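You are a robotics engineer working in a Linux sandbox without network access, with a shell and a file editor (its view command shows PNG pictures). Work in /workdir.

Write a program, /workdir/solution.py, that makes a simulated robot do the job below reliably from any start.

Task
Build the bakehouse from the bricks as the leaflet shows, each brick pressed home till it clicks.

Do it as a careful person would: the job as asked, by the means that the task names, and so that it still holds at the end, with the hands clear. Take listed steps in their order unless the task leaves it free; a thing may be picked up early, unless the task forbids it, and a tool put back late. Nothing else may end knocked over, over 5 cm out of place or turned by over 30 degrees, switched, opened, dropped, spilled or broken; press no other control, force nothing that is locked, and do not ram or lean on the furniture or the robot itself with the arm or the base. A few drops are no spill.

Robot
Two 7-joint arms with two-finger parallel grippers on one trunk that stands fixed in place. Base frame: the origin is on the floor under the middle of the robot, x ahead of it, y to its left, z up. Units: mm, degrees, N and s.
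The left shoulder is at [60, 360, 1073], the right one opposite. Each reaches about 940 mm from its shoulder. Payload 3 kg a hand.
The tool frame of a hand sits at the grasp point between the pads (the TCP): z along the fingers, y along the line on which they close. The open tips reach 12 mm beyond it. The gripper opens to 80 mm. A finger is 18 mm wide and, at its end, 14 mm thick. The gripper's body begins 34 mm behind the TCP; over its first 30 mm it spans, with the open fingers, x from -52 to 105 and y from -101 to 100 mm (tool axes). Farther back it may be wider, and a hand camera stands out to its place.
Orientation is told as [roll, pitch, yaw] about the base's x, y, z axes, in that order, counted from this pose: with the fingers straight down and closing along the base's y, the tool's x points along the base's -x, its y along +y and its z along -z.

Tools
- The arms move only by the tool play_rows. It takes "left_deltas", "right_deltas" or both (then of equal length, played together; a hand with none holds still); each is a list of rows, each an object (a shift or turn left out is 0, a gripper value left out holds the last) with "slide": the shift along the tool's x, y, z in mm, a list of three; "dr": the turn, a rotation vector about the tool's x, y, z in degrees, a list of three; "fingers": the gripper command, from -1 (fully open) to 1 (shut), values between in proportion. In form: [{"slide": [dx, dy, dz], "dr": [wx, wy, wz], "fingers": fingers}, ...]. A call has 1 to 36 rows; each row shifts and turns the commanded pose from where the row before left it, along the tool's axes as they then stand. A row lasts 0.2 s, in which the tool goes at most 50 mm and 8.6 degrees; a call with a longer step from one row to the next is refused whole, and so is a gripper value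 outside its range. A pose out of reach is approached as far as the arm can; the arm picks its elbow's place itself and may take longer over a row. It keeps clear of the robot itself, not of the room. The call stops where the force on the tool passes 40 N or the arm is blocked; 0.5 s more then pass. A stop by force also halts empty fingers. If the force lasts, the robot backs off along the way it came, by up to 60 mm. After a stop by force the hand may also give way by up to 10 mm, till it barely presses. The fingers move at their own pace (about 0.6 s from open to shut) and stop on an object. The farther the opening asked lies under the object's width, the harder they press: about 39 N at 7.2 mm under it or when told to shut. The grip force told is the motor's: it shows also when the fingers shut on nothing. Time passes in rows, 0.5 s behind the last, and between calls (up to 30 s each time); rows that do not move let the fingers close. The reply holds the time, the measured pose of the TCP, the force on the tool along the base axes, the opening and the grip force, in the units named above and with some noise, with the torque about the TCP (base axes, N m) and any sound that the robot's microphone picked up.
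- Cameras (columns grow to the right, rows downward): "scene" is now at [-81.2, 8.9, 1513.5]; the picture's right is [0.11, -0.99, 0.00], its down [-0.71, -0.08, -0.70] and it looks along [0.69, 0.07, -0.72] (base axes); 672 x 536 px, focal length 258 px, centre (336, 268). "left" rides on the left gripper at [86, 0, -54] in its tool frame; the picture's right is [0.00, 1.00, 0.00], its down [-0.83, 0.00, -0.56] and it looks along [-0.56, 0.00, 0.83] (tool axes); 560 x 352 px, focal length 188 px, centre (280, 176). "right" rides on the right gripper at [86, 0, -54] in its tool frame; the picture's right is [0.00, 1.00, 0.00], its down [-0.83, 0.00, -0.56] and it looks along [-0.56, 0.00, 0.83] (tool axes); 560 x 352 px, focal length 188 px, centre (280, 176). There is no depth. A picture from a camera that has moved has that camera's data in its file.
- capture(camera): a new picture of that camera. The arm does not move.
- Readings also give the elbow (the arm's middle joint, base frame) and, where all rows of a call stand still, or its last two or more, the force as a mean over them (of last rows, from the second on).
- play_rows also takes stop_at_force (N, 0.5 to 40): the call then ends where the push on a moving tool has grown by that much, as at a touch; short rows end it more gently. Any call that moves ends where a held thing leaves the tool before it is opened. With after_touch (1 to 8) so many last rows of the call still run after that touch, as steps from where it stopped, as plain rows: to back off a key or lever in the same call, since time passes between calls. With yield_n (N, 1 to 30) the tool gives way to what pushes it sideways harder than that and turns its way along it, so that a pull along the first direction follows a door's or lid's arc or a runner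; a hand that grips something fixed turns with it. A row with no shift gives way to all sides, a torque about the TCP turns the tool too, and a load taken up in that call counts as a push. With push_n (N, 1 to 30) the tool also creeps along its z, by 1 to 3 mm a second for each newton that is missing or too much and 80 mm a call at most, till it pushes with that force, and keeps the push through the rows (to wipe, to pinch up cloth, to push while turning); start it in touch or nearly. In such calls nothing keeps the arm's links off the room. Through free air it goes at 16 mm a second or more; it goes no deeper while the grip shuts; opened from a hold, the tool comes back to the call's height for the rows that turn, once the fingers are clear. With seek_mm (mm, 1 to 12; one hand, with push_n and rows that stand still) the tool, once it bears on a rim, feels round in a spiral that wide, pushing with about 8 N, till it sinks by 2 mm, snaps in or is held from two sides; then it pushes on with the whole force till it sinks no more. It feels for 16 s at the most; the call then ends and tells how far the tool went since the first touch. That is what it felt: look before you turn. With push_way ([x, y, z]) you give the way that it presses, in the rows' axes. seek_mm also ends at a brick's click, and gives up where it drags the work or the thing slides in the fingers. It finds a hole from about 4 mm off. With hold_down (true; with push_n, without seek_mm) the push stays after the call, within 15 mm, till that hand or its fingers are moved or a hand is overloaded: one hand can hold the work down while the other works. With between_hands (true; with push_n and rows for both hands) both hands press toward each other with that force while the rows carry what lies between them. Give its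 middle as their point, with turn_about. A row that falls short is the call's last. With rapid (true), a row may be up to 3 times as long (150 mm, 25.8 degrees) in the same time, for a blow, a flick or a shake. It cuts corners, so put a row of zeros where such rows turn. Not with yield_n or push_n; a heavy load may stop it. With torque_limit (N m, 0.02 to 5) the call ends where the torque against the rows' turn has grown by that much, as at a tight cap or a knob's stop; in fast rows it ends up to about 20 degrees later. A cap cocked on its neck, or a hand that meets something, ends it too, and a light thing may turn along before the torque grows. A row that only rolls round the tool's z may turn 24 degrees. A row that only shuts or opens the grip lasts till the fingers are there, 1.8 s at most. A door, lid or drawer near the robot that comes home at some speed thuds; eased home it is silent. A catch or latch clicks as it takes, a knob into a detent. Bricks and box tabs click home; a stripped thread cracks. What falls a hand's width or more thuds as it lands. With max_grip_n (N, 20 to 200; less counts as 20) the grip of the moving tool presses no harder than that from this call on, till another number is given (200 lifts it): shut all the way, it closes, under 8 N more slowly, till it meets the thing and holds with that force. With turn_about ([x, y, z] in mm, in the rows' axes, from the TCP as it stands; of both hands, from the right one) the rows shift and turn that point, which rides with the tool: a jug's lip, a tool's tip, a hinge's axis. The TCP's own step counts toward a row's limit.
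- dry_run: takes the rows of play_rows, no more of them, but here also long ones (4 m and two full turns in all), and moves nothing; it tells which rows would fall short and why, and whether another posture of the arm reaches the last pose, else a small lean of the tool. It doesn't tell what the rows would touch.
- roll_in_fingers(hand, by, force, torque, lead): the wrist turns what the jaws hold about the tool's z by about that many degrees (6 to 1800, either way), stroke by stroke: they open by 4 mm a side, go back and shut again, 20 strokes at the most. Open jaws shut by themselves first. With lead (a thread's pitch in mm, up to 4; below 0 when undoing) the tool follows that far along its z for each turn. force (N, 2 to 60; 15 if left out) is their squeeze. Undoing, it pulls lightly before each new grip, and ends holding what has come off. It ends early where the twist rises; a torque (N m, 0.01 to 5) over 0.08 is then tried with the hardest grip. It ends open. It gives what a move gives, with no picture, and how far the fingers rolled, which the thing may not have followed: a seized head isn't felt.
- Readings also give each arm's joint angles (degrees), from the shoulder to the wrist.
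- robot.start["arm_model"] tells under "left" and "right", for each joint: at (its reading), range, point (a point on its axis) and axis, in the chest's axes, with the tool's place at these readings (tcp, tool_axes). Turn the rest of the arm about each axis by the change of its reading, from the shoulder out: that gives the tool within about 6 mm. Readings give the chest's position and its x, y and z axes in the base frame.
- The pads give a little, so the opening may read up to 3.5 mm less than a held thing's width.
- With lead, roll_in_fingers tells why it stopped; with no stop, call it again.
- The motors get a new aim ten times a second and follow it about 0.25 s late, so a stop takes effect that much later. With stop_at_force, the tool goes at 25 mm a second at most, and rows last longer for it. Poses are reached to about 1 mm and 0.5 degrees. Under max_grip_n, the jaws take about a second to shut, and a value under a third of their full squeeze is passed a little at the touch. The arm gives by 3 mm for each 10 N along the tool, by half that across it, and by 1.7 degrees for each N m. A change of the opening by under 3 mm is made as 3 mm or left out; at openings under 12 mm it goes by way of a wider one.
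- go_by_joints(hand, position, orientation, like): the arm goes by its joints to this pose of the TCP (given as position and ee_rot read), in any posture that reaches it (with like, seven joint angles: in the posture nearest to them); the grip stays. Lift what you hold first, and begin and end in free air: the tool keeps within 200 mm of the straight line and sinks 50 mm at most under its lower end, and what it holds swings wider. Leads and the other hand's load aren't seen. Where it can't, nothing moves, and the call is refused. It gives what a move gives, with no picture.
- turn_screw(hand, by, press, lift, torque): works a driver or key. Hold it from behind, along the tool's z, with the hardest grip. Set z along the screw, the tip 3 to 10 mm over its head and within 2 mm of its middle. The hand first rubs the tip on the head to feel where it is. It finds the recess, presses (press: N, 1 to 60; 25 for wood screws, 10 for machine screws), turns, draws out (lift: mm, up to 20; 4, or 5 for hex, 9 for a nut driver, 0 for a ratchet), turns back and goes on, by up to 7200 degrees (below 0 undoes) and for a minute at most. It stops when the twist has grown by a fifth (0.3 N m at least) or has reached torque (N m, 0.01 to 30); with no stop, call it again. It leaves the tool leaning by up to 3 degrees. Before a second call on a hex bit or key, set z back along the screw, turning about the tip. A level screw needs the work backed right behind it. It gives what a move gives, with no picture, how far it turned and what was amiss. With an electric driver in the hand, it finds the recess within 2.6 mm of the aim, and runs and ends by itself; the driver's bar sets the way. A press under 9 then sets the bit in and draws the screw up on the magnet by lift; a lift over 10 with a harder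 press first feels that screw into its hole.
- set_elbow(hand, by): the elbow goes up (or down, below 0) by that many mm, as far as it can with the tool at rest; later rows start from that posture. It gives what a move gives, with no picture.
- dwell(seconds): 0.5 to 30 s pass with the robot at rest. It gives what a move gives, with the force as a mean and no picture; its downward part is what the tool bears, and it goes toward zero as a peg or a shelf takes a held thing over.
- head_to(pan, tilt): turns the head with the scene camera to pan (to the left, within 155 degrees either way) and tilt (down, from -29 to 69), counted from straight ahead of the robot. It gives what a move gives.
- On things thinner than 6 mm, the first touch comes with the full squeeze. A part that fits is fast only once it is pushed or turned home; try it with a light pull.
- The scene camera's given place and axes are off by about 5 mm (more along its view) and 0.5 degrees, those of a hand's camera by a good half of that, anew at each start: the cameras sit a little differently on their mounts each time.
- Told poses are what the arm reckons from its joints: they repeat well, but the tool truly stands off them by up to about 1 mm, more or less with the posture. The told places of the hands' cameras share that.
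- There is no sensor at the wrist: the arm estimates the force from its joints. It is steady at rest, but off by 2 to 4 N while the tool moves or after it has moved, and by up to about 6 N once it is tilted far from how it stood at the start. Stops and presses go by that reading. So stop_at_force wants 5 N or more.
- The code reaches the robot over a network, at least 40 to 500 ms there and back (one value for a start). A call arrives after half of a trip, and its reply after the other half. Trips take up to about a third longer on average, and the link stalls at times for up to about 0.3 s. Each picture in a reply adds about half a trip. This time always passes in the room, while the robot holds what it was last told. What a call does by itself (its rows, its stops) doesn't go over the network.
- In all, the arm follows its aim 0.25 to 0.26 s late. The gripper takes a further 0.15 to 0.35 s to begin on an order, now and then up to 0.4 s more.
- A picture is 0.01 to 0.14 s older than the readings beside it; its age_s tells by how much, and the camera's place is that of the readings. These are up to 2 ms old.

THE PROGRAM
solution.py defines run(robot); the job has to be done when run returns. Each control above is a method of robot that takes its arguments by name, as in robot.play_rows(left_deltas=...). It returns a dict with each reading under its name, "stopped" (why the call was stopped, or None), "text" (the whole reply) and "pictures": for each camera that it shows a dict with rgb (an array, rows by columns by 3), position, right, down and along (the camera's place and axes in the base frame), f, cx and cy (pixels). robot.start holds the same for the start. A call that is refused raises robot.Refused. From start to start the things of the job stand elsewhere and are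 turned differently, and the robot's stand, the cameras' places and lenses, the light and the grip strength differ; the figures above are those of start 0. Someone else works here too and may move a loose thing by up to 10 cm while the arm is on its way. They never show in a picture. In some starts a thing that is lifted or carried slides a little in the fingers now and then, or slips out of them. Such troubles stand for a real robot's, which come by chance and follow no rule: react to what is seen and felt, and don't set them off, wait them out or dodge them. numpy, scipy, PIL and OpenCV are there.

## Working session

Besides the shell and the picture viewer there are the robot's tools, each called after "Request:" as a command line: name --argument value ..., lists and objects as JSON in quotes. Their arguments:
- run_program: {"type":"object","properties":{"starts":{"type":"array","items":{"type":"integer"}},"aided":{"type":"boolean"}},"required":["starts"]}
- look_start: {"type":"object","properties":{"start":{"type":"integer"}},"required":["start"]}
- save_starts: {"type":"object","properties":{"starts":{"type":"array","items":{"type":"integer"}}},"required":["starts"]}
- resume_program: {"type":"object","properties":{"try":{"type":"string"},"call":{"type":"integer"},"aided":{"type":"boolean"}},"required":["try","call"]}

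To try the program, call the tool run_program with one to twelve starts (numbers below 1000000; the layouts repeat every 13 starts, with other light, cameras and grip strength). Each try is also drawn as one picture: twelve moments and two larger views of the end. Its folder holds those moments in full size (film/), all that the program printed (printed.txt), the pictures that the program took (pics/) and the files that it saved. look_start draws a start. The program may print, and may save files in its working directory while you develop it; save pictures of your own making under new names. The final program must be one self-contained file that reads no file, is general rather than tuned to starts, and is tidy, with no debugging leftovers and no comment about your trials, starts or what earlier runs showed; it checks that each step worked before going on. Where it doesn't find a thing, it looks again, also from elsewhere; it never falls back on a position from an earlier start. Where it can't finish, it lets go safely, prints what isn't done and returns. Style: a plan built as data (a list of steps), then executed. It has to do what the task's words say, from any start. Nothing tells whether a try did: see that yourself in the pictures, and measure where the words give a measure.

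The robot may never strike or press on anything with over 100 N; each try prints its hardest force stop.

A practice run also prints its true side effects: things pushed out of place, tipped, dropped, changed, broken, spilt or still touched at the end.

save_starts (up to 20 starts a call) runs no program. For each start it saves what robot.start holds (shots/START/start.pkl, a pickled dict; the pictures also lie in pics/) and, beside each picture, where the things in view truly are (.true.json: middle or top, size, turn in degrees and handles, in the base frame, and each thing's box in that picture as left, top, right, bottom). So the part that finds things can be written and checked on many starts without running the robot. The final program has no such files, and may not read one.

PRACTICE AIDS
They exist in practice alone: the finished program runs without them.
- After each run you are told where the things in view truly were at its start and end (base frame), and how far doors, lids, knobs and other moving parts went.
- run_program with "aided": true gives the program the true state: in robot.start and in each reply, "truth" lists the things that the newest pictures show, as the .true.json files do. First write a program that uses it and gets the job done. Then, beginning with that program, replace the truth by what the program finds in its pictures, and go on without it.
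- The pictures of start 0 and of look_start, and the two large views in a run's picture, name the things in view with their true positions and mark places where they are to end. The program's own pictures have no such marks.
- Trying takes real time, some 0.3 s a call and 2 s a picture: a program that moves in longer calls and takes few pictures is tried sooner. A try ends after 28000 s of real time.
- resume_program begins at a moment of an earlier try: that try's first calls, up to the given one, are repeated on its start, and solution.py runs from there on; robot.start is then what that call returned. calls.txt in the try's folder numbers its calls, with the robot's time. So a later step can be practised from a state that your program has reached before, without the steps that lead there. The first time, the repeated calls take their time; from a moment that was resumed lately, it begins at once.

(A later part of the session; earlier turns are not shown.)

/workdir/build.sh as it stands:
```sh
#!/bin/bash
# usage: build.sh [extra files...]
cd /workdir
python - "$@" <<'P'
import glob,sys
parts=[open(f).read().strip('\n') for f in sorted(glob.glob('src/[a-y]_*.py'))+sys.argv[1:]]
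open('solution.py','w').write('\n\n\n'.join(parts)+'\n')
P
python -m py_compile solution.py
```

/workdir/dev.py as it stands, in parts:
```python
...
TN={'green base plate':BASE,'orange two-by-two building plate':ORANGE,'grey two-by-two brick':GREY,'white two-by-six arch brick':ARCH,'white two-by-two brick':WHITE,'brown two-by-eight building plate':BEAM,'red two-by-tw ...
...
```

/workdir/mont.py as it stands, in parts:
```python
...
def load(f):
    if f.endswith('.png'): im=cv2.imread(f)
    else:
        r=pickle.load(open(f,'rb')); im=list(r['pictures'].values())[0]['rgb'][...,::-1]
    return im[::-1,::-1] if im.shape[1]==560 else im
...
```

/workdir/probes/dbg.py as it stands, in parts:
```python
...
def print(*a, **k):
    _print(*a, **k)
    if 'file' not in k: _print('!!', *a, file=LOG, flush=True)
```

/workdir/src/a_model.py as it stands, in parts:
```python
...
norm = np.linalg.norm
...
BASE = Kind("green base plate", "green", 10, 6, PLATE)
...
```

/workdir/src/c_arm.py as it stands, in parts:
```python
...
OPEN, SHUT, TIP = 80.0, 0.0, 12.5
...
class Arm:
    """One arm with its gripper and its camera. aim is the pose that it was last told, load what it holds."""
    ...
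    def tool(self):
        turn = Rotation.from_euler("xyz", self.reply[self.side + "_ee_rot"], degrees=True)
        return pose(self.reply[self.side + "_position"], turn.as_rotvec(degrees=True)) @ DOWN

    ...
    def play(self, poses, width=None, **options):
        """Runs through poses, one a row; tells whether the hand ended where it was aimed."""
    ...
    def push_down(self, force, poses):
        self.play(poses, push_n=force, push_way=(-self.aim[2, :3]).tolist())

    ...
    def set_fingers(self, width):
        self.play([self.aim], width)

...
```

```bash
cd /workdir; grep -l "pop" runs/*/log.txt runs/*/printed.txt; grep -h "pop" runs/*/log.txt | cut -c1-200; python - <<'E'
from dev import *
for n in (57,61,62,63,66,68,69,70,74,75,76):
    d=pickle.load(open(f'runs/017_start9/v{n:03d}.pkl','rb'))
    print(n)
    for t in d['truth']:
        if t['name'] in TN and norm(np.subtract(t['centre'][:2],(640,-170)))<80: print('   ',{k:v for k,v in t.items() if k not in('box',)}) if n in (62,63) else print('   ',t['name'][:22],t['centre'],t['yaw'],end='')
    print()
E
ls runs/017_start9 | grep -v "^v[0-9]"
```

```text
runs/017_start9/log.txt
   play r 1 {} t 489.1 at [ 651.1 -188.8  802.2] off [ 0.18  0.99  2.6  -0.    0.1   0.  ] F [-0.3, 1.6, -0.7] w 40.7  ['heard: pop']
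   play r 2 {} t 490.4 at [ 650.2 -189.4  847.3] off [ 0.58  0.91 -0.1  -0.    0.    0.  ] F [1.0, 1.9, -0.9] w 40.7  ['heard: pop']
   play r 6 {'push_n': 16} t 1086.5 at [ 662.  -166.5  874.6] off [ 0.23 -2.01  3.46  0.41 -0.63 -0.15] F [-1.0, -2.2, 15.7] w 14.6  ['heard: pop, pop']
   play r 6 {'push_n': 16} t 1108.1 at [ 660.5 -161.8  870.8] off [-1.08  0.81 20.74 -0.21 -0.3  -0.1 ] F [-3.8, 1.7, 15.4] w 0.0  ['heard: pop']
   play r 6 {'push_n': 24} t 1110.2 at [ 660.6 -161.4  870.6] off [-0.39  0.1   0.23  0.1  -0.2  -0.  ] F [-4.2, 2.8, 22.6] w 0.0  ['heard: pop']
57
    green base plate [634.0, -173.0, 745.0] -89.0    grey two-by-two brick [650.0, -189.0, 758.0] -89.0    grey two-by-two brick [649.0, -125.0, 758.0] -179.0    white two-by-six arch  [650.0, -157.0, 777.0] 91.0    white two-by-two brick [649.0, -125.0, 797.0] 1.0
61
    green base plate [634.0, -173.0, 745.0] -89.0    grey two-by-two brick [650.0, -189.0, 758.0] -89.0    grey two-by-two brick [649.0, -125.0, 758.0] -179.0    white two-by-six arch  [650.0, -157.0, 777.0] 91.0    white two-by-two brick [650.0, -191.0, 804.0] -179.0    white two-by-two brick [649.0, -125.0, 797.0] 1.0
62
    {'name': 'green base plate', 'centre': [635.0, -174.0, 745.0], 'size': [160.0, 96.0, 11.0], 'yaw': -89.0, 'tilt': 0, 'foot_top_z': [740.0, 751.0]}
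    {'name': 'grey two-by-two brick', 'centre': [651.0, -189.0, 758.0], 'size': [32.0, 32.0, 23.0], 'yaw': -89.0, 'tilt': 0, 'foot_top_z': [746.0, 770.0]}
    {'name': 'grey two-by-two brick', 'centre': [650.0, -125.0, 758.0], 'size': [32.0, 32.0, 23.0], 'yaw': -179.0, 'tilt': 0, 'foot_top_z': [746.0, 770.0]}
    {'name': 'white two-by-six arch brick', 'centre': [651.0, -157.0, 777.0], 'size': [96.0, 32.0, 23.0], 'yaw': 91.0, 'tilt': 0, 'foot_top_z': [766.0, 789.0]}
    {'name': 'white two-by-two brick', 'centre': [652.0, -189.0, 796.0], 'size': [32.0, 32.0, 23.0], 'yaw': -179.0, 'tilt': 0, 'foot_top_z': [785.0, 808.0]}
    {'name': 'white two-by-two brick', 'centre': [650.0, -125.0, 797.0], 'size': [32.0, 32.0, 23.0], 'yaw': 1.0, 'tilt': 1, 'foot_top_z': [785.0, 809.0]}

63
    {'name': 'green base plate', 'centre': [637.0, -173.0, 745.0], 'size': [160.0, 96.0, 11.0], 'yaw': -89.0, 'tilt': 0, 'foot_top_z': [740.0, 751.0]}
    {'name': 'grey two-by-two brick', 'centre': [653.0, -189.0, 758.0], 'size': [32.0, 32.0, 23.0], 'yaw': -89.0, 'tilt': 0, 'foot_top_z': [746.0, 770.0]}
    {'name': 'grey two-by-two brick', 'centre': [652.0, -125.0, 758.0], 'size': [32.0, 32.0, 23.0], 'yaw': -180.0, 'tilt': 0, 'foot_top_z': [746.0, 770.0]}
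    {'name': 'white two-by-six arch brick', 'centre': [653.0, -157.0, 778.0], 'size': [96.0, 32.0, 23.0], 'yaw': 91.0, 'tilt': 2, 'foot_top_z': [766.0, 790.0]}
    {'name': 'white two-by-two brick', 'centre': [654.0, -189.0, 797.0], 'size': [32.0, 32.0, 23.0], 'yaw': -179.0, 'tilt': 2, 'foot_top_z': [785.0, 809.0]}
    {'name': 'white two-by-two brick', 'centre': [653.0, -125.0, 797.0], 'size': [32.0, 32.0, 23.0], 'yaw': 1.0, 'tilt': 2, 'foot_top_z': [785.0, 809.0]}

66
    green base plate [637.0, -173.0, 745.0] -89.0    grey two-by-two brick [653.0, -189.0, 758.0] -89.0    grey two-by-two brick [652.0, -125.0, 758.0] -180.0    white two-by-six arch  [653.0, -157.0, 778.0] 91.0    white two-by-two brick [654.0, -189.0, 797.0] -179.0    white two-by-two brick [653.0, -125.0, 797.0] 1.0    brown two-by-eight bui [654.0, -157.0, 841.0] 90.0
68
    green base plate [637.0, -174.0, 745.0] -90.0    grey two-by-two brick [653.0, -190.0, 758.0] -90.0    grey two-by-two brick [653.0, -126.0, 758.0] -180.0    white two-by-six arch  [653.0, -158.0, 777.0] 90.0    white two-by-two brick [653.0, -190.0, 797.0] -180.0    white two-by-two brick [653.0, -126.0, 797.0] 0.0    brown two-by-eight bui [653.0, -158.0, 812.0] 90.0
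69
    green base plate [637.0, -174.0, 745.0] -89.0    grey two-by-two brick [653.0, -189.0, 758.0] -89.0    grey two-by-two brick [653.0, -125.0, 758.0] -179.0    white two-by-six arch  [653.0, -157.0, 777.0] 91.0    white two-by-two brick [654.0, -189.0, 797.0] -179.0    white two-by-two brick [653.0, -125.0, 797.0] 1.0    brown two-by-eight bui [653.0, -157.0, 812.0] 91.0
70
    green base plate [636.0, -174.0, 745.0] -89.0    grey two-by-two brick [653.0, -190.0, 758.0] -89.0    grey two-by-two brick [652.0, -126.0, 758.0] -179.0    white two-by-six arch  [652.0, -158.0, 777.0] 91.0    white two-by-two brick [653.0, -190.0, 797.0] -179.0    white two-by-two brick [652.0, -126.0, 797.0] 1.0    brown two-by-eight bui [652.0, -158.0, 810.0] 91.0
74
    green base plate [636.0, -174.0, 745.0] -89.0    grey two-by-two brick [653.0, -190.0, 758.0] -89.0    grey two-by-two brick [652.0, -126.0, 758.0] -179.0    white two-by-six arch  [652.0, -158.0, 777.0] 91.0    white two-by-two brick [653.0, -190.0, 797.0] -179.0    white two-by-two brick [652.0, -126.0, 797.0] 1.0    brown two-by-eight bui [652.0, -158.0, 810.0] 91.0    red two-by-two brick [652.0, -160.0, 830.0] 91.0
75
    green base plate [637.0, -173.0, 745.0] -89.0    grey two-by-two brick [654.0, -189.0, 758.0] -89.0    grey two-by-two brick [653.0, -125.0, 758.0] -179.0    white two-by-six arch  [653.0, -157.0, 777.0] 91.0    white two-by-two brick [654.0, -189.0, 797.0] -179.0    white two-by-two brick [653.0, -125.0, 797.0] 1.0    brown two-by-eight bui [653.0, -157.0, 809.0] 91.0    red two-by-two brick [653.0, -159.0, 826.0] 90.0
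76
    green base plate [637.0, -173.0, 745.0] -89.0    grey two-by-two brick [654.0, -189.0, 758.0] -89.0    grey two-by-two brick [653.0, -125.0, 758.0] -179.0    white two-by-six arch  [653.0, -157.0, 777.0] 91.0    white two-by-two brick [654.0, -189.0, 797.0] -179.0    white two-by-two brick [653.0, -125.0, 797.0] 1.0    brown two-by-eight bui [653.0, -157.0, 809.0] 91.0    red two-by-two brick [653.0, -159.0, 826.0] 90.0
calls.txt
film
film.png
log.txt
pics
printed.txt
solution.py
```

```bash
cd /workdir; python - <<'E'
from dev import *
for f in sorted(glob.glob('runs/017_start9/v*.pkl'))[38:]:
    d=pickle.load(open(f,'rb'))
    ts=[t for t in d['truth'] if t['name'] in TN]
    b=[t for t in ts if TN[t['name']] is BASE]
    if not b: continue
    b=b[0]
    print(f[-7:-4],str(d['load'] and d['load'][0])[:12].ljust(12),b['centre'][:2],' '.join(f"{TN[t['name']].name.replace(' brick','').replace('long ','').replace('green ','')[:9]}:{t['tilt']}" for t in ts if norm(np.subtract(t['centre'],b['centre'])[:2])<80))
E
```

```text
038 None         [630.0, -172.0] base plat:0 orange pl:0 grey:0
039 grey brick   [630.0, -172.0] base plat:0 orange pl:0 grey:0
040 grey brick   [630.0, -172.0] base plat:0 orange pl:0 grey:1 grey:0
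041 grey brick   [630.0, -172.0] base plat:0 orange pl:0 grey:0 grey:0
042 grey brick   [630.0, -173.0] base plat:0 orange pl:0 grey:0 grey:0
043 None         [629.0, -173.0] base plat:0 orange pl:0 grey:0 grey:0
044 None         [629.0, -173.0] base plat:0 orange pl:0 grey:0 grey:0
045 white arch   [629.0, -173.0] base plat:0 orange pl:0 grey:0 grey:0
046 None         [629.0, -173.0] base plat:0 grey:0 grey:0
047 white arch   [629.0, -173.0] base plat:0 grey:0 grey:0
048 white arch   [629.0, -173.0] base plat:0 grey:0 grey:0 white arc:0
049 white arch   [629.0, -173.0] base plat:0 grey:0 grey:0 white arc:0
050 white arch   [630.0, -173.0] base plat:0 grey:0 grey:0 white arc:0
051 None         [634.0, -173.0] base plat:0 grey:0 grey:0 white arc:0
052 None         [634.0, -173.0] base plat:0 grey:0 grey:0 white arc:0
053 white brick  [634.0, -173.0] base plat:0 grey:0 grey:0 white arc:0
054 white brick  [634.0, -173.0] base plat:0 grey:0 grey:0 white arc:0 white:0
055 white brick  [634.0, -173.0] base plat:0 grey:0 grey:0 white arc:0 white:1
056 white brick  [634.0, -174.0] base plat:0 grey:0 grey:0 white arc:0 white:0
057 None         [634.0, -173.0] base plat:0 grey:0 grey:0 white arc:0 white:1
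058 None         [634.0, -173.0] base plat:0 orange pl:0 grey:0 grey:0 white arc:0 white:1
059 white brick  [634.0, -173.0] base plat:0 orange pl:0 grey:0 grey:0 white arc:0 white:1
060 white brick  [634.0, -173.0] base plat:0 grey:0 grey:0 white arc:0 white:0 white:1
061 white brick  [634.0, -173.0] base plat:0 grey:0 grey:0 white arc:0 white:0 white:1
062 white brick  [635.0, -174.0] base plat:0 grey:0 grey:0 white arc:0 white:0 white:1
063 None         [637.0, -173.0] base plat:0 grey:0 grey:0 white arc:2 white:2 white:2
064 None         [637.0, -173.0] base plat:0 grey:0 grey:0 white arc:2 white:2 white:2
065 long brown p [637.0, -173.0] base plat:0 grey:0 grey:0 white arc:2 white:2 white:2
066 long brown p [637.0, -173.0] base plat:0 grey:0 grey:0 white arc:2 white:2 white:2 brown pla:0
067 long brown p [637.0, -173.0] base plat:0 grey:0 grey:0 white arc:2 white:2 white:2 brown pla:0
068 long brown p [637.0, -174.0] base plat:0 grey:0 grey:0 white arc:0 white:0 white:1 brown pla:0
069 None         [637.0, -174.0] base plat:0 grey:0 grey:0 white arc:0 white:0 white:0 brown pla:0
070 None         [636.0, -174.0] base plat:0 grey:0 grey:0 white arc:0 white:0 white:0 brown pla:0
071 None         [636.0, -174.0] base plat:0 grey:0 grey:0 white arc:0 white:0 white:0 brown pla:0
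072 red brick    [636.0, -174.0] base plat:0 grey:0 grey:0 white arc:0 white:0 white:0 brown pla:0
073 red brick    [636.0, -174.0] base plat:0 grey:0 grey:0 white arc:0 white:0 white:0 brown pla:0 red:0
074 red brick    [636.0, -174.0] base plat:0 grey:0 grey:0 white arc:0 white:0 white:0 brown pla:0 red:1
075 red brick    [637.0, -173.0] base plat:0 grey:0 grey:0 white arc:0 white:0 white:0 brown pla:0 red:0
076 None         [637.0, -173.0] base plat:0 grey:0 grey:0 white arc:0 white:0 white:0 brown pla:0 red:1
077 None         [637.0, -173.0] base plat:0 orange pl:0 grey:0 grey:0 white arc:0 white:0 white:0 brown pla:0 red:1
078 None         [637.0, -173.0] base plat:0 grey:0 grey:0 white arc:0 white:0 white:0 brown pla:0 red:1
079 red slope    [637.0, -173.0] base plat:0 grey:0 grey:0 white arc:0 white:0 white:0 brown pla:0 red:1
080 red slope    [637.0, -173.0] base plat:0 grey:0 grey:0 white arc:0 white:0 white:0 brown pla:0 red:1 red slope:0
081 red slope    [637.0, -173.0] base plat:0 grey:0 grey:0 white arc:0 white:0 white:0 brown pla:0 red:1 red slope:1
082 red slope    [637.0, -173.0] base plat:0 grey:0 grey:0 white arc:0 white:0 white:0 brown pla:0 red:0 red slope:0
083 red slope    [638.0, -173.0] base plat:0 grey:0 grey:0 white arc:0 white:0 white:0 brown pla:0 red:0 red slope:0
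084 None         [636.0, -173.0] base plat:0 grey:0 grey:0 white arc:0 white:0 white:0 brown pla:0 red:0 red slope:0
085 None         [636.0, -173.0] base plat:0 grey:0 grey:0 white arc:0 white:0 white:0 brown pla:0 red:0 red slope:0
086 red slope    [636.0, -173.0] base plat:0 grey:0 grey:0 white arc:0 white:0 white:0 brown pla:0 red:0 red slope:0
087 red slope    [636.0, -173.0] base plat:0 grey:0 grey:0 white arc:0 white:0 white:0 brown pla:0 red:0 red slope:0 red slope:0
088 None         [636.0, -173.0] base plat:0 orange pl:0 grey:0 grey:0 white arc:0 white:0 white:0 brown pla:0 red:0 red slope:0
089 None         [636.0, -173.0] base plat:0 grey:0 grey:0 white arc:0 white:0 white:0 brown pla:0 red:0 red slope:0
090 red slope    [636.0, -173.0] base plat:0 grey:0 grey:0 white arc:0 white:0 white:0 brown pla:0 red:0 red slope:0
091 red slope    [636.0, -173.0] base plat:0 grey:0 grey:0 white arc:0 white:0 white:0 brown pla:0 red:0 red slope:2 red slope:0
092 red slope    [636.0, -173.0] base plat:0 grey:0 grey:0 white arc:0 white:0 white:0 brown pla:0 red:0 red slope:2 red slope:0
093 red slope    [636.0, -173.0] base plat:0 grey:0 grey:0 white arc:0 white:0 white:0 brown pla:0 red:4 red slope:0 red slope:0
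094 red slope    [636.0, -173.0] base plat:0 grey:0 grey:0 white arc:0 white:0 white:0 brown pla:0 red:4 red slope:0 red slope:0
095 red slope    [636.0, -173.0] base plat:0 grey:0 grey:0 white arc:0 white:0 white:0 brown pla:0 red:4 red slope:1 red slope:0
096 red slope    [636.0, -173.0] base plat:0 grey:0 grey:0 white arc:0 white:0 white:0 brown pla:0 red:4 red slope:0 red slope:0
097 red slope    [637.0, -173.0] base plat:0 grey:0 grey:0 white arc:0 white:0 white:0 brown pla:0 red:4 red slope:0 red slope:0
098 red slope    [637.0, -173.0] base plat:0 grey:0 grey:0 white arc:0 white:0 white:0 brown pla:0 red:4 red slope:0 red slope:0
099 red slope    [637.0, -173.0] base plat:0 grey:0 grey:0 white arc:0 white:0 white:0 brown pla:0 red:4 red slope:0 red slope:0
100 red slope    [637.0, -173.0] base plat:0 grey:0 grey:0 white arc:0 white:0 white:0 brown pla:0 red:4 red slope:0 red slope:0
101 red slope    [638.0, -172.0] base plat:0 grey:0 grey:0 white arc:0 white:0 white:0 brown pla:0 red:4 red slope:0 red slope:0
102 red slope    [637.0, -172.0] base plat:0 grey:0 grey:0 white arc:0 white:0 white:0 brown pla:0 red:4 red slope:0 red slope:0
103 red slope    [637.0, -172.0] base plat:0 grey:0 grey:0 white arc:0 white:0 white:0 brown pla:0 red:4 red slope:0 red slope:0
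104 None         [637.0, -172.0] base plat:0 orange pl:0 grey:0 grey:0 white arc:0 white:0 white:0 brown pla:0 red:4 red slope:0
105 None         [637.0, -172.0] base plat:0 grey:0 grey:0 white arc:0 white:0 white:0 brown pla:0 red:4 red slope:0
106 red slope    [637.0, -172.0] base plat:0 grey:0 grey:0 white arc:0 white:0 white:0 brown pla:0 red:4 red slope:0
107 red slope    [637.0, -172.0] base plat:0 grey:0 grey:0 white arc:0 white:0 white:0 brown pla:0 red:4 red slope:0 red slope:0
108 red slope    [637.0, -172.0] base plat:0 grey:0 grey:0 white arc:0 white:0 white:0 brown pla:0 red:4 red slope:0 red slope:0
109 red slope    [638.0, -173.0] base plat:0 grey:0 grey:0 white arc:0 white:0 white:0 brown pla:0 red:1 red slope:0 red slope:0
110 None         [636.0, -173.0] base plat:0 grey:0 grey:0 white arc:0 white:0 white:0 brown pla:0 red:1 red slope:0 red slope:0
111 None         [636.0, -173.0] base plat:0 grey:0 grey:0 white arc:0 white:0 white:0 brown pla:0 red:1 red slope:0 red slope:0
112 black brick  [636.0, -173.0] base plat:0 grey:0 grey:0 white arc:0 white:0 white:0 brown pla:0 red:1 red slope:0 red slope:0
113 black brick  [636.0, -173.0] base plat:0 grey:0 grey:0 white arc:0 white:0 white:0 brown pla:0 red:1 red slope:0 red slope:0 black:1
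114 black brick  [636.0, -173.0] base plat:0 grey:0 grey:0 white arc:0 white:0 white:0 brown pla:0 red:1 red slope:0 red slope:0 black:1
115 black brick  [636.0, -173.0] base plat:0 grey:0 grey:0 white arc:0 white:0 white:0 brown pla:0 red:0 red slope:0 red slope:0 black:0
116 black brick  [636.0, -172.0] base plat:0 grey:0 grey:0 white arc:0 white:0 white:0 brown pla:0 red:0 red slope:0 red slope:0 black:0
117 None         [636.0, -172.0] base plat:0 grey:0 grey:0 white arc:0 white:0 white:0 brown pla:0 red:0 red slope:0 red slope:0 black:0
118 None         [636.0, -172.0] base plat:0 grey:0 grey:0 white arc:0 white:0 white:0 brown pla:0 red:0 red slope:0 red slope:0 black:0
119 brown brick  [636.0, -172.0] base plat:0 grey:0 grey:0 white arc:0 white:0 white:0 brown pla:0 red:0 red slope:0 red slope:0 black:0
120 brown brick  [636.0, -172.0] base plat:0 orange pl:0 grey:0 grey:0 white arc:0 white:0 white:0 brown pla:0 red:0 red slope:0 red slope:0 black:0 brown:0
121 brown brick  [636.0, -172.0] base plat:0 orange pl:0 grey:0 grey:0 white arc:0 white:0 white:0 brown pla:0 red:0 red slope:0 red slope:0 black:0 brown:1
122 brown brick  [637.0, -172.0] base plat:0 orange pl:0 grey:0 grey:0 white arc:0 white:0 white:0 brown pla:0 red:0 red slope:0 red slope:0 black:0 brown:1
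123 None         [637.0, -172.0] base plat:0 orange pl:0 grey:0 grey:0 white arc:0 white:0 white:0 brown pla:0 red:0 red slope:0 red slope:0 black:0 brown:1
124 None         [637.0, -173.0] base plat:0 orange pl:0 grey:0 grey:0 white arc:0 white:0 white:0 brown pla:0 red:0 red slope:0 red slope:0 black:0 brown:0
125 None         [637.0, -173.0] base plat:0 orange pl:0 grey:0 grey:0 white arc:0 white:0 white:0 brown pla:0 red:0 red slope:0 red slope:0 black:0 brown:0
126 None         [637.0, -173.0] base plat:0 orange pl:0 grey:0 grey:0 white arc:0 white:0 white:0 brown pla:0 red:0 red slope:0 red slope:0 black:0 brown:0
127 white round  [637.0, -173.0] base plat:0 orange pl:0 grey:0 grey:0 white arc:0 white:0 white:0 brown pla:0 red:0 red slope:0 red slope:0 black:0 brown:0
128 white round  [637.0, -173.0] base plat:0 orange pl:0 grey:0 grey:0 white arc:0 white:0 white:0 brown pla:0 red:0 red slope:0 red slope:0 black:0 brown:0 white rou:3
129 white round  [637.0, -173.0] base plat:0 orange pl:0 grey:0 grey:0 white arc:0 white:0 white:0 brown pla:0 red:0 red slope:0 red slope:0 black:0 brown:0 white rou:3
130 white round  [637.0, -173.0] base plat:0 orange pl:0 grey:0 grey:0 white arc:0 white:0 white:0 brown pla:0 red:0 red slope:0 red slope:0 black:13 brown:0 white rou:2
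131 None         [637.0, -173.0] base plat:0 orange pl:0 grey:0 grey:0 white arc:0 white:0 white:0 brown pla:0 red:0 red slope:0 red slope:0 black:13 brown:0
132 None         [639.0, -174.0] base plat:0 orange pl:0 grey:0 grey:0 white arc:1 white:1 white:1 brown pla:1 red:1 red slope:0 red slope:1 black:6 brown:0
133 None         [639.0, -174.0] base plat:0 orange pl:0 grey:0 grey:0 white arc:1 white:1 white:1 brown pla:1 red:1 red slope:0 red slope:1 black:6 brown:0
134 yellow slope [639.0, -174.0] base plat:0 orange pl:0 grey:0 grey:0 white arc:1 white:1 white:1 brown pla:1 red:1 red slope:0 red slope:1 black:6 brown:0
135 None         [639.0, -174.0] base plat:0 orange pl:0 grey:0 grey:0 white arc:1 white:1 white:1 brown pla:1 red:1 red slope:0 red slope:1 black:6 brown:0
136 yellow slope [639.0, -174.0] base plat:0 orange pl:0 grey:0 grey:0 white arc:1 white:1 white:1 brown pla:1 red:1 red slope:0 red slope:1 black:6 brown:0
137 yellow slope [639.0, -174.0] base plat:0 orange pl:0 grey:0 grey:0 white arc:1 white:1 white:1 brown pla:1 red:1 red slope:0 red slope:1 black:6 brown:0 yellow sl:0
138 yellow slope [639.0, -174.0] base plat:0 orange pl:0 grey:0 grey:0 white arc:1 white:1 white:1 brown pla:1 red:1 red slope:0 red slope:1 black:6 brown:0 yellow sl:0
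139 yellow slope [639.0, -174.0] base plat:0 orange pl:0 grey:0 grey:0 white arc:1 white:1 white:1 brown pla:1 red:1 red slope:0 red slope:1 black:6 brown:0 yellow sl:1
140 yellow slope [639.0, -173.0] base plat:0 orange pl:0 grey:0 grey:0 white arc:1 white:1 white:1 brown pla:1 red:1 red slope:0 red slope:1 black:6 brown:0 yellow sl:0
141 None         [639.0, -173.0] base plat:0 orange pl:0 grey:0 grey:0 white arc:1 white:1 white:1 brown pla:1 red:1 red slope:0 red slope:1 black:6 brown:0 yellow sl:0
```

```bash
cd /workdir; awk '/PERFORM Carry left brown brick/{f=1} f' runs/017_start9/log.txt | grep -v "^  look\|measure green" | cut -c1-210 | awk '/PERFORM Carry right yellow/{exit} {print}'
```

```text
PERFORM Carry left brown brick [747.59  51.13 -42.92] tilt 15 step
   play l 9 {'stop_at_force': 7} t 984.4 at [747.8  52.1 763.2] off [ 1.11 -0.51 -0.86 -0.1   0.2   0.37] F [-1.5, 0.2, 1.4] w 40.0  []
   play l 1 {} t 985.9 at [747.8  52.1 763.3] off [ 1.13 -0.51 -0.96 -0.1   0.2   0.37] F [-1.4, 0.2, 1.5] w 30.6  []
  load [  7.87   0.2  -22.61   0.11 -15.22   0.59] 0.41
  load [  8.06   0.2  -22.8    0.02 -15.14   0.5 ] 0.5
  seat base [ 635.97 -171.87  740.49    0.32   -0.36  -87.96] part rel [-0.78 -0.84 32.68] pos [ 63.22 -32.84  39.08]
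   play l 8 {'stop_at_force': 7} t 1000.4 at [ 606.8 -237.5  778.7] off [-0.14 -0.57 -0.45  0.02  0.13  0.41] F [-0.6, 0.2, -0.4] w 30.6  []
  load [  7.11   0.13 -22.04  -0.09 -15.15   0.44] 0.4
  seat base [ 635.35 -171.49  740.85   -0.39    0.02  -87.84] part rel [ 0.34 -0.21  7.79] pos [ 64.34 -32.21  14.19]
  settled [-0.15 -0.05  0.07  0.13  0.    0.18]
   play l 6 {'push_n': 16} t 1006.6 at [ 608.  -237.8  773.8] off [-0.38  0.18  3.21 -0.08  0.13  0.14] F [-3.9, 5.2, 16.0] w 30.6  []
   play l 6 {'push_n': 24} t 1008.7 at [ 608.9 -238.7  773.7] off [0.81 0.93 0.33 0.   0.2  0.  ] F [-6.0, 8.2, 23.5] w 30.6  []
   play l 6 {'push_n': 30} t 1010.8 at [ 609.4 -239.7  773.5] off [ 1.21  1.95  0.65 -0.27  0.5  -0.09] F [-7.1, 9.9, 31.2] w 30.6  []
   play l 5 {'push_n': 3} t 1012.7 at [ 607.6 -237.   772.6] off [-0.67 -0.82  1.06 -0.03 -0.    0.1 ] F [-3.0, -0.2, 3.1] w 30.6  []
  load [  6.78   0.12 -21.78  -0.26 -15.15   0.67] 0.46
  seat base [ 636.35 -171.58  739.65    0.2     0.57  -87.79] part rel [-0.13 -0.51  3.76] pos [ 63.87 -32.51  10.16]
  BIAS brown brick clicked False [ 0.51 -0.13  3.76  0.76 -0.05  0.34] cam dir 180
   play l 1 {} t 1017.4 at [ 607.4 -236.6  771.4] off [-1.15 -1.24  2.17 -0.03 -0.    0.1 ] F [-4.2, -0.6, -0.9] w 40.6  []
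  GAP -0.38
   play l 1 {} t 1023.7 at [ 607.4 -238.   803.2] off [ 0.45  0.09 -0.74  0.    0.   -0.  ] F [-2.7, -1.2, -1.2] w 0.0  []
   play l 6 {'stop_at_force': 7} t 1025.8 at [ 607.6 -238.   790.8] off [ 0.54  0.09 -0.3   0.    0.   -0.  ] F [-3.1, 0.3, 1.4] w 0.0  []
   play l 6 {'push_n': 16} t 1027.9 at [ 608.  -239.8  783.8] off [-0.94  1.86  6.56 -0.07  0.2  -0.1 ] F [-3.6, 4.8, 14.2] w 0.0  []
   play l 6 {'push_n': 24} t 1029.9 at [ 609.  -240.   783.7] off [ 0.93  0.23  0.36 -0.2   0.2   0.  ] F [-4.7, 5.6, 24.8] w 0.0  ['heard: click']
   play l 5 {'push_n': 3} t 1031.8 at [ 607.2 -238.3  783.9] off [-0.69 -1.53 -0.3   0.07 -0.2   0.1 ] F [-2.4, 1.6, 3.5] w 0.0  []
  GAP -0.28
   play r 18 {} t 1048.1 at [588.6 -50.5 812.8] off [-0.84  1.5   2.38 -0.3   0.3  -0.  ] F [0.0, 0.2, 0.2] w 25.0  []
  examine white round brick -> white round brick [588.7  -53.8  743.77   0.     0.   -10.2 ] 0.38 | white round brick [588.0, -52.0, 752.0] 157.0
  examine white round brick -> white round brick [588.27 -51.61 742.27   0.     0.     0.21] 0.25 | white round brick [588.0, -52.0, 752.0] 157.0
PERFORM Carry right white round brick [588.27 -51.61   0.21] tilt 0 step
   play r 8 {'stop_at_force': 7} t 1060.0 at [588.7 -52.6 760. ] off [-0.43 -0.99  0.18 -0.4  -0.1   0.11] F [0.6, 0.0, 0.4] w 25.0  []
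   play r 1 {} t 1061.4 at [588.7 -52.6 760.1] off [-0.43 -0.99  0.08 -0.4  -0.1   0.11] F [0.8, 0.1, 0.3] w 14.6  []
  load [  0.87  -0.26 -19.56  -0.01   2.76  -0.  ] 0.6
  load [  0.34  -0.34 -19.61  -0.11   2.75   0.  ] 0.55
  seat base [ 636.76 -171.94  743.45    0.04    1.05  -88.31] part rel [-0.1  -1.06 29.93] pos [ -8.1   22.94 138.73]
   play r 8 {'stop_at_force': 7} t 1073.9 at [ 661.  -166.9  879.1] off [ 1.03 -0.32 -0.02  0.21 -0.16 -0.17] F [1.0, 0.4, -0.8] w 14.6  []
  load [  1.    -0.3  -20.01   0.01   2.73  -0.  ] 0.51
  seat base [ 637.21 -171.78  742.66    0.52    0.75  -88.38] part rel [0.17 0.75 7.72] pos [ -7.83  24.75 116.52]
  settled [ 0.07 -0.16  0.12  0.03  0.16  0.15]
   play r 6 {'push_n': 16} t 1086.5 at [ 662.  -166.5  874.6] off [ 0.23 -2.01  3.46  0.41 -0.63 -0.15] F [-1.0, -2.2, 15.7] w 14.6  ['heard: pop, pop']
   play r 6 {'push_n': 24} t 1088.5 at [ 663.1 -166.3  874.7] off [-0.7  -0.87 -0.05  0.2  -0.2   0.  ] F [-1.7, -2.9, 23.9] w 14.6  []
   play r 6 {'push_n': 30} t 1090.7 at [ 664.1 -166.   874.5] off [-1.42 -1.61  0.19  0.5  -0.4   0.  ] F [-1.8, -1.8, 31.0] w 14.6  []
   play r 5 {'push_n': 3} t 1092.5 at [ 661.2 -166.2  874.7] off [ 0.11  0.85 -0.11 -0.3   0.1   0.  ] F [1.6, -0.8, 3.0] w 14.6  ['heard: click']
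  load [  1.07  -0.28 -19.8   -0.06   2.74   0.  ] 0.55
  seat base [ 637.48 -171.67  741.76    0.04    0.97  -88.37] part rel [-0.33  0.42  4.88] pos [ -8.33  24.42 113.68]
  BIAS white round brick clicked True [ 0.5  -0.2   4.88 -0.52 -0.61  0.11] cam dir -180
   play r 1 {} t 1096.9 at [ 661.  -166.1  874.6] off [ 0.12  1.07 -0.01 -0.4   0.1   0.  ] F [1.3, -0.4, -2.6] w 24.6  []
   play r 2 {} t 1098.2 at [ 661.  -166.4  916.4] off [ 0.59  0.93  3.17 -0.39  0.5   0.1 ] F [1.5, -0.8, -2.1] w 24.6  []
  GAP 1.34
   play r 1 {} t 1103.9 at [ 660.3 -164.4  903.7] off [-0.04 -0.24 -0.27 -0.19 -0.2   0.1 ] F [0.0, -0.4, -1.6] w 0.0  []
   play r 6 {'stop_at_force': 7} t 1106.0 at [ 659.9 -163.9  891.6] off [-0.29  0.35 -0.15 -0.19 -0.2   0.1 ] F [0.3, -0.2, -1.1] w 0.0  []
   play r 6 {'push_n': 16} t 1108.1 at [ 660.5 -161.8  870.8] off [-1.08  0.81 20.74 -0.21 -0.3  -0.1 ] F [-3.8, 1.7, 15.4] w 0.0  ['heard: pop']
   play r 6 {'push_n': 24} t 1110.2 at [ 660.6 -161.4  870.6] off [-0.39  0.1   0.23  0.1  -0.2  -0.  ] F [-4.2, 2.8, 22.6] w 0.0  ['heard: pop']
   play r 6 {'push_n': 30} t 1112.2 at [ 661.  -161.4  870.5] off [-0.57 -0.25  0.34 -0.01 -0.2  -0.1 ] F [-6.4, 1.6, 30.3] w 0.0  []
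   play r 5 {'push_n': 3} t 1114.1 at [ 660.1 -163.2  871. ] off [ 1.41 -0.31 -0.3   0.1   0.1   0.  ] F [0.2, 2.1, 2.9] w 0.0  ['heard: click']
   play r 1 {} t 1115.2 at [ 660.  -164.   883.2] off [ 2.35 -0.6   2.44  0.21  0.2   0.1 ] F [-0.4, 0.7, -1.9] w 0.0  []
  GAP 0.23
  examine yellow slope -> yellow slope [ 861.57 -451.04  742.84    0.      0.    -34.76] 0.33 | yellow two-by-two sloped b [861.0, -451.0, 752.0] -35.0
```

```bash
cd /workdir; grep -E "heard|PERFORM|push_n" runs/017_start9/log.txt | sed -E 's/off \[[^]]*\]//' | cut -c1-170 | head -60; ls -la --time-style=full-iso runs/017_start9 runs/017_start1 | grep -E "log.txt|film.png|v000|calls"; grep -n "489.1\|485.6\|483.7\|478.3" runs/017_start9/calls.txt
```

```text
PERFORM Carry right red slope [706.73 -98.19 134.51] tilt 0 [705.   -30.   164.51]
PERFORM Drag right green base plate [ 629.74 -288.55  -89.91] tilt 0 [  0. 120.   0.]
   play r 25 {'push_n': 7} t 155.8 at [ 628.8 -169.4  763.4]  F [0.5, -0.8, 6.6] w 56.2  []
PERFORM Carry left orange plate [831.48 299.44 -47.13] tilt 0 step
PERFORM Carry left orange plate [828.97 299.13 -47.68] tilt 0 step
   play l 6 {'push_n': 16} t 232.8 at [ 647.  -155.7  763.2]  F [-3.7, 4.4, 14.4] w 30.4  ['heard: click']
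   play l 5 {'push_n': 3} t 234.7 at [ 646.6 -155.2  763.3]  F [-0.4, 1.3, 4.2] w 30.4  []
PERFORM Carry right grey brick [778.39 -79.7   23.97] tilt 0 step
   play r 6 {'push_n': 16} t 280.2 at [ 647.5 -124.4  766.5]  F [-2.9, -0.2, 16.1] w 30.7  ['heard: click']
   play r 5 {'push_n': 3} t 282.0 at [ 646.5 -125.2  766.6]  F [1.8, 1.6, 2.8] w 30.7  []
PERFORM Carry right grey brick [ 595.52 -432.61  -10.6 ] tilt 0 step
   play r 6 {'push_n': 16} t 323.9 at [ 647.2 -187.6  767.2]  F [-3.8, -0.5, 17.2] w 30.7  ['heard: click']
   play r 5 {'push_n': 3} t 325.7 at [ 646.3 -188.1  767. ]  F [0.7, 1.4, 3.1] w 30.7  []
PERFORM Carry right white arch [831.32   4.94  51.46] tilt 15 [735.   150.    51.46]
PERFORM Carry left white arch [734.35 151.08  52.3 ] tilt 0 step
   play l 6 {'push_n': 16} t 396.9 at [ 646.3 -156.8  784.6]  F [-4.9, 3.2, 15.2] w 30.4  ['heard: click']
   play l 5 {'push_n': 3} t 398.8 at [ 645.4 -156.1  784.7]  F [-1.7, 0.8, 1.5] w 30.4  []
PERFORM Carry left white brick [694.48 239.68 -28.53] tilt 0 step
   play l 6 {'push_n': 16} t 440.5 at [ 650.  -125.5  805. ]  F [-4.5, 5.2, 16.5] w 30.7  ['heard: click']
   play l 5 {'push_n': 3} t 442.4 at [ 649.8 -125.3  805. ]  F [0.1, 1.0, 3.3] w 30.7  []
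PERFORM Carry right white brick [ 786.44 -280.62   32.98] tilt 0 step
   play r 6 {'push_n': 16} t 483.7 at [ 652.1 -188.6  804.8]  F [-6.0, 1.3, 16.8] w 30.7  ['heard: click']
   play r 5 {'push_n': 3} t 485.6 at [ 652.1 -188.6  804.8]  F [-0.4, 1.7, 2.4] w 30.7  []
   play r 1 {} t 489.1 at [ 651.1 -188.8  802.2]  F [-0.3, 1.6, -0.7] w 40.7  ['heard: pop']
   play r 2 {} t 490.4 at [ 650.2 -189.4  847.3]  F [1.0, 1.9, -0.9] w 40.7  ['heard: pop']
PERFORM Carry left long brown plate [642.53 361.32 -87.15] tilt 0 step
   play l 6 {'push_n': 16} t 526.3 at [ 653.6 -157.7  821.9]  F [-6.6, 5.5, 16.5] w 30.7  ['heard: click']
   play l 5 {'push_n': 3} t 528.1 at [ 653.2 -157.2  821.9]  F [-2.5, 1.6, 2.3] w 30.7  []
   play l 6 {'push_n': 16} t 540.7 at [ 653.8 -124.9  827.9]  F [-2.9, 3.6, 16.9] w 0.0  []
   play l 6 {'push_n': 24} t 542.8 at [ 654.  -125.   827.8]  F [-3.5, 5.3, 23.2] w 0.0  []
   play l 6 {'push_n': 30} t 544.9 at [ 654.3 -125.5  827.5]  F [-5.6, 7.5, 29.2] w 0.0  []
   play l 5 {'push_n': 3} t 546.8 at [ 652.7 -125.   827.7]  F [0.1, 0.6, 3.4] w 0.0  []
   play l 6 {'push_n': 16} t 554.7 at [ 654.4 -189.   827. ]  F [-3.4, 3.1, 15.2] w 0.0  []
   play l 6 {'push_n': 24} t 556.7 at [ 654.5 -189.   826.9]  F [-5.1, 3.7, 23.5] w 0.0  []
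   play l 6 {'push_n': 30} t 558.8 at [ 654.6 -189.1  826.8]  F [-4.2, 4.5, 29.0] w 0.0  []
   play l 5 {'push_n': 3} t 560.6 at [ 653.  -187.6  827.2]  F [-0.2, 1.7, 4.2] w 0.0  []
PERFORM Carry right red brick [ 655.58 -520.53    5.22] tilt 0 step
   play r 6 {'push_n': 16} t 606.5 at [ 654.1 -157.3  835.6]  F [-4.5, -0.9, 17.1] w 30.7  ['heard: click']
   play r 5 {'push_n': 3} t 608.3 at [ 653.3 -157.6  835.6]  F [0.8, 0.5, 2.5] w 30.7  []
PERFORM Carry right red slope [ 798.61 -191.67   14.79] tilt 0 step
   play r 6 {'push_n': 16} t 666.5 at [ 654.9 -119.7  830.9]  F [-2.7, 0.6, 15.9] w 30.9  []
   play r 6 {'push_n': 24} t 668.5 at [ 655.3 -119.5  828.2]  F [-5.6, -1.3, 24.1] w 30.9  ['heard: click']
   play r 5 {'push_n': 3} t 670.3 at [ 654.5 -120.   828.5]  F [2.0, 1.6, 2.9] w 30.8  []
PERFORM Carry right red slope [706.81 -29.81 164.37] tilt 15 step
PERFORM Carry right red slope [708.38 -30.05 163.98] tilt 15 step
   play r 6 {'push_n': 16} t 760.9 at [ 653.8 -190.5  832.6]  F [-3.6, -3.5, 14.8] w 30.9  []
   play r 6 {'push_n': 24} t 763.0 at [ 654.3 -190.3  832.5]  F [-4.2, -3.2, 23.9] w 30.9  []
   play r 6 {'push_n': 30} t 765.0 at [ 654.6 -190.2  832.5]  F [-7.2, -4.5, 30.5] w 30.9  []
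   play r 5 {'push_n': 3} t 766.9 at [ 653.5 -190.9  832.5]  F [0.6, 0.0, 2.6] w 30.9  []
   play r 6 {'push_n': 16} t 794.6 at [ 654.1 -192.3  832.4]  F [-2.6, -1.9, 15.9] w 30.9  []
   play r 6 {'push_n': 24} t 796.6 at [ 654.2 -192.2  832.4]  F [-3.9, -3.5, 23.9] w 30.9  []
   play r 6 {'push_n': 30} t 798.7 at [ 654.6 -192.   832.3]  F [-5.6, -4.1, 29.3] w 30.9  []
   play r 5 {'push_n': 3} t 800.5 at [ 653.7 -192.6  832.5]  F [1.3, 0.5, 1.9] w 30.9  []
   play r 6 {'push_n': 16} t 823.9 at [ 654.9 -190.8  832.4]  F [-2.2, -0.4, 16.6] w 30.9  []
   play r 6 {'push_n': 24} t 825.9 at [ 655.6 -190.4  832.5]  F [-4.6, -1.8, 24.3] w 30.9  []
   play r 6 {'push_n': 30} t 828.0 at [ 655.7 -190.3  832.5]  F [-4.0, -1.0, 29.5] w 30.9  []
   play r 5 {'push_n': 3} t 829.9 at [ 654.5 -190.8  832.4]  F [2.1, 2.0, 3.2] w 30.9  []
PERFORM Carry right red slope [707.23 -28.54 164.21] tilt 15 step
   play r 6 {'push_n': 16} t 905.2 at [ 655.1 -188.5  832.1]  F [-1.6, -0.4, 13.6] w 30.9  []
   play r 6 {'push_n': 24} t 907.2 at [ 655.5 -188.   828.1]  F [-5.9, -2.9, 25.4] w 30.9  ['heard: click']
-rw-r--r--  1 agent agent    1276 1970-01-01 00:00:00.000000000 +0000 calls.txt
-rw-r--r--  1 agent agent 1389274 1970-01-01 00:00:00.000000000 +0000 film.png
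-rw-r--r--  1 agent agent    5644 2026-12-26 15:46:52.133861459 +0000 log.txt
-rw-r--r--  1 agent agent  594442 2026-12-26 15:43:49.201196971 +0000 v000.pkl
-rw-r--r--  1 agent agent   12119 1970-01-01 00:00:00.000000000 +0000 calls.txt
-rw-r--r--  1 agent agent 1411910 1970-01-01 00:00:00.000000000 +0000 film.png
-rw-r--r--  1 agent agent   65435 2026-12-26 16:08:59.989801826 +0000 log.txt
-rw-r--r--  1 agent agent  594442 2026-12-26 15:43:50.450176023 +0000 v000.pkl
221:221 478.3 s play_rows
224:224 483.7 s play_rows
225:225 485.6 s play_rows
227:227 489.1 s play_rows
489:489 1034.3 s capture
```

```bash
cd /workdir; awk '/PERFORM Carry left white arch/{f=1} f' runs/017_start9/log.txt | cut -c1-200 | awk '/PERFORM Carry left white brick/{exit} {print}'; grep -n "" runs/017_start9/calls.txt | sed -n 225,262p
```

```text
PERFORM Carry left white arch [734.35 151.08  52.3 ] tilt 0 step
   play l 8 {'stop_at_force': 7} t 372.7 at [734.4 151.1 759.2] off [ 0.05  0.03  0.98 -0.1  -0.    0.  ] F [0.1, 0.0, 1.9] w 40.4  []
   play l 1 {} t 374.3 at [734.4 151.1 759.1] off [ 0.05  0.03  1.08 -0.1  -0.    0.  ] F [0.1, 0.0, 1.8] w 30.4  []
   play l 1 {} t 375.4 at [733.7 151.8 792.6] off [ 0.18 -0.95  2.58  0.    0.    0.  ] F [-1.0, 0.4, -0.2] w 30.4  []
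  look v047 left at [735.3 150.6 797. ] -128 cam-tcp [-0.33  0.48 -0.31] cpu 54 J [21, 48, -4, 87, 5, 44, -113]
  load [  0.52   0.07 -18.47  -0.2    0.06   0.05] 0.44
  look v048 left at [ 645.8 -155.9  819.2] -89 cam-tcp [-0.43  0.25 -0.57] cpu 55 J [47, 63, -9, 58, 9, 60, -51]
  measure green base plate [ 629.65 -171.61  740.38    0.36   -0.04  -88.76] 0.4
  load [  0.49   0.14 -18.5   -0.07   0.07   0.12] 0.43
  seat base [ 629.65 -171.61  740.38    0.36   -0.04  -88.76] part rel [ 0.65  0.57 34.02] pos [-15.35  16.57  59.62]
   play l 8 {'stop_at_force': 7} t 386.7 at [ 645.6 -155.3  793.8] off [-0.36  0.71 -1.68 -0.07 -0.13  0.02] F [-0.2, 1.4, 1.3] w 30.4  []
  look v049 left at [ 645.6 -155.3  793.8] -89 cam-tcp [-0.09  0.66 -0.57] cpu 57 J [46, 65, -9, 57, 9, 58, -51]
  measure green base plate [ 629.76 -171.71  740.16    0.19    0.21  -88.84] 0.44
  load [  0.44   0.05 -18.5   -0.23   0.17   0.04] 0.43
  seat base [ 629.76 -171.71  740.16    0.19    0.21  -88.84] part rel [-0.48  0.25  8.9 ] pos [-16.48  16.25  34.5 ]
  settled [ 0.01 -0.2  -0.1  -0.18 -0.06 -0.26]
   play l 6 {'push_n': 16} t 396.9 at [ 646.3 -156.8  784.6] off [-0.94  1.33  5.35 -0.21  0.06  0.28] F [-4.9, 3.2, 15.2] w 30.4  ['heard: click']
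   play l 5 {'push_n': 3} t 398.8 at [ 645.4 -156.1  784.7] off [ 0.71 -0.89 -0.1  -0.   -0.    0.  ] F [-1.7, 0.8, 1.5] w 30.4  []
  look v050 left at [ 645.4 -156.1  784.7] -89 cam-tcp [-0.23  0.35 -0.46] cpu 58 J [46, 67, -8, 56, 8, 58, -51]
  measure green base plate [ 629.47 -172.13  740.06    0.08    0.3   -89.13] 0.35
  load [  0.32   0.18 -18.46   0.07   0.17   0.16] 0.44
  seat base [ 629.47 -172.13  740.06    0.08    0.3   -89.13] part rel [0.06 0.1  0.09] pos [-15.94  16.1   25.69]
  BIAS white arch clicked True [ 0.06  0.1   0.09  0.32 -0.03  0.14] cam dir 180
   play l 1 {} t 402.0 at [ 645.5 -156.   784.6] off [ 0.81 -0.79 -0.    0.1  -0.    0.  ] F [-2.0, -0.2, 0.0] w 40.4  []
  look v051 left at [ 645.7 -155.8  829.9] -89 cam-tcp [ 0.14  0.26 -0.47] cpu 59 J [46, 62, -8, 58, 8, 61, -51]
  measure green base plate [ 633.79 -171.83  739.85    0.1     0.35  -88.72] 0.44
  GAP 0.54
   play l 14 {} t 408.8 at [692.  240.6 813.7] off [ 2.75  0.14  0.21  0.2   0.1  -0.2 ] F [-0.4, 2.3, -0.5] w 40.4  []
  look v052 left at [694.  239.3 813.6] -28 cam-tcp [-0.17  0.24 -0.24] cpu 61 J [31, 40, -22, 104, 22, 40, -31]
  examine white brick -> white brick [694.48 239.68 740.43   0.     0.   -28.53] 0.26 | white two-by-two brick [695.0, 239.0, 752.0] 61.0
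225:225 485.6 s play_rows
226:226 486.0 s capture
227:227 489.1 s play_rows
228:228 490.4 s play_rows
229:229 490.8 s capture
230:230 496.3 s play_rows
231:231 500.1 s play_rows
232:232 500.4 s capture
233:233 503.1 s play_rows
234:234 505.8 s play_rows
235:235 507.2 s play_rows
236:236 508.5 s play_rows
237:237 508.8 s capture
238:238 514.3 s play_rows
239:239 514.7 s capture
240:240 518.0 s play_rows
241:241 520.5 s play_rows
242:242 520.9 s capture
243:243 524.2 s play_rows
244:244 526.3 s play_rows
245:245 528.1 s play_rows
246:246 528.6 s capture
247:247 531.7 s play_rows
248:248 533.0 s play_rows
249:249 533.3 s capture
250:250 536.6 s play_rows
251:251 538.7 s play_rows
252:252 540.7 s play_rows
253:253 542.8 s play_rows
254:254 544.9 s play_rows
255:255 546.8 s play_rows
256:256 548.0 s play_rows
257:257 549.0 s play_rows
258:258 550.6 s play_rows
259:259 552.7 s play_rows
260:260 554.7 s play_rows
261:261 556.7 s play_rows
262:262 558.8 s play_rows
```

```bash
cd /workdir; cat > probes/p4.py <<'E'
np.set_printoptions(precision=2, suppress=True, linewidth=200)
def run(robot):
    arm = Arm(robot, "right")
    def state(tag):
        heard = [l for l in arm.reply['text'].splitlines() if 'heard' in l]
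        r = robot.capture(camera="right")
        ts = [t for t in r['truth'] if 'centre' in t and norm(np.subtract(t['centre'][:2], (640, -170))) < 90]
        print(tag, 't', arm.reply['t'], arm.tool[:3, 3], 'w', arm.width, 'g', arm.reply['right_finger_force'], 'F', arm.reply['right_wrist_force'], heard,
              [(t['centre'], t['yaw']) for t in ts if 'base' in t['name']], [t['tilt'] for t in ts])
    def regrip(**o):
        arm.play([arm.aim], SHUT, **o); state(' shut')
        arm.push_down(16, [arm.aim] * 5); h = [l for l in arm.reply['text'].splitlines() if 'heard' in l]
        arm.push_down(3, [arm.aim] * 5); state(f' pushed {h}')
    state('start')
    for rep in range(2):
        arm.set_fingers(32.0); state('B 32')
        arm.set_fingers(35.5); state('B 35.5')
        arm.set_fingers(41); state('B 41')
        regrip()
        arm.play([arm.aim], SHUT, max_grip_n=20); state('C 20N')
        arm.set_fingers(41); state('C 41')
        regrip(max_grip_n=200)
        arm.set_fingers(41); state('A 41')
        regrip()
        arm.set_fingers(29.5); state('D 29.5')
        arm.set_fingers(33); state('D 33')
        arm.set_fingers(41); state('D 41')
        regrip()
E
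./build.sh probes/p4.py
```

```text
(no output)
```

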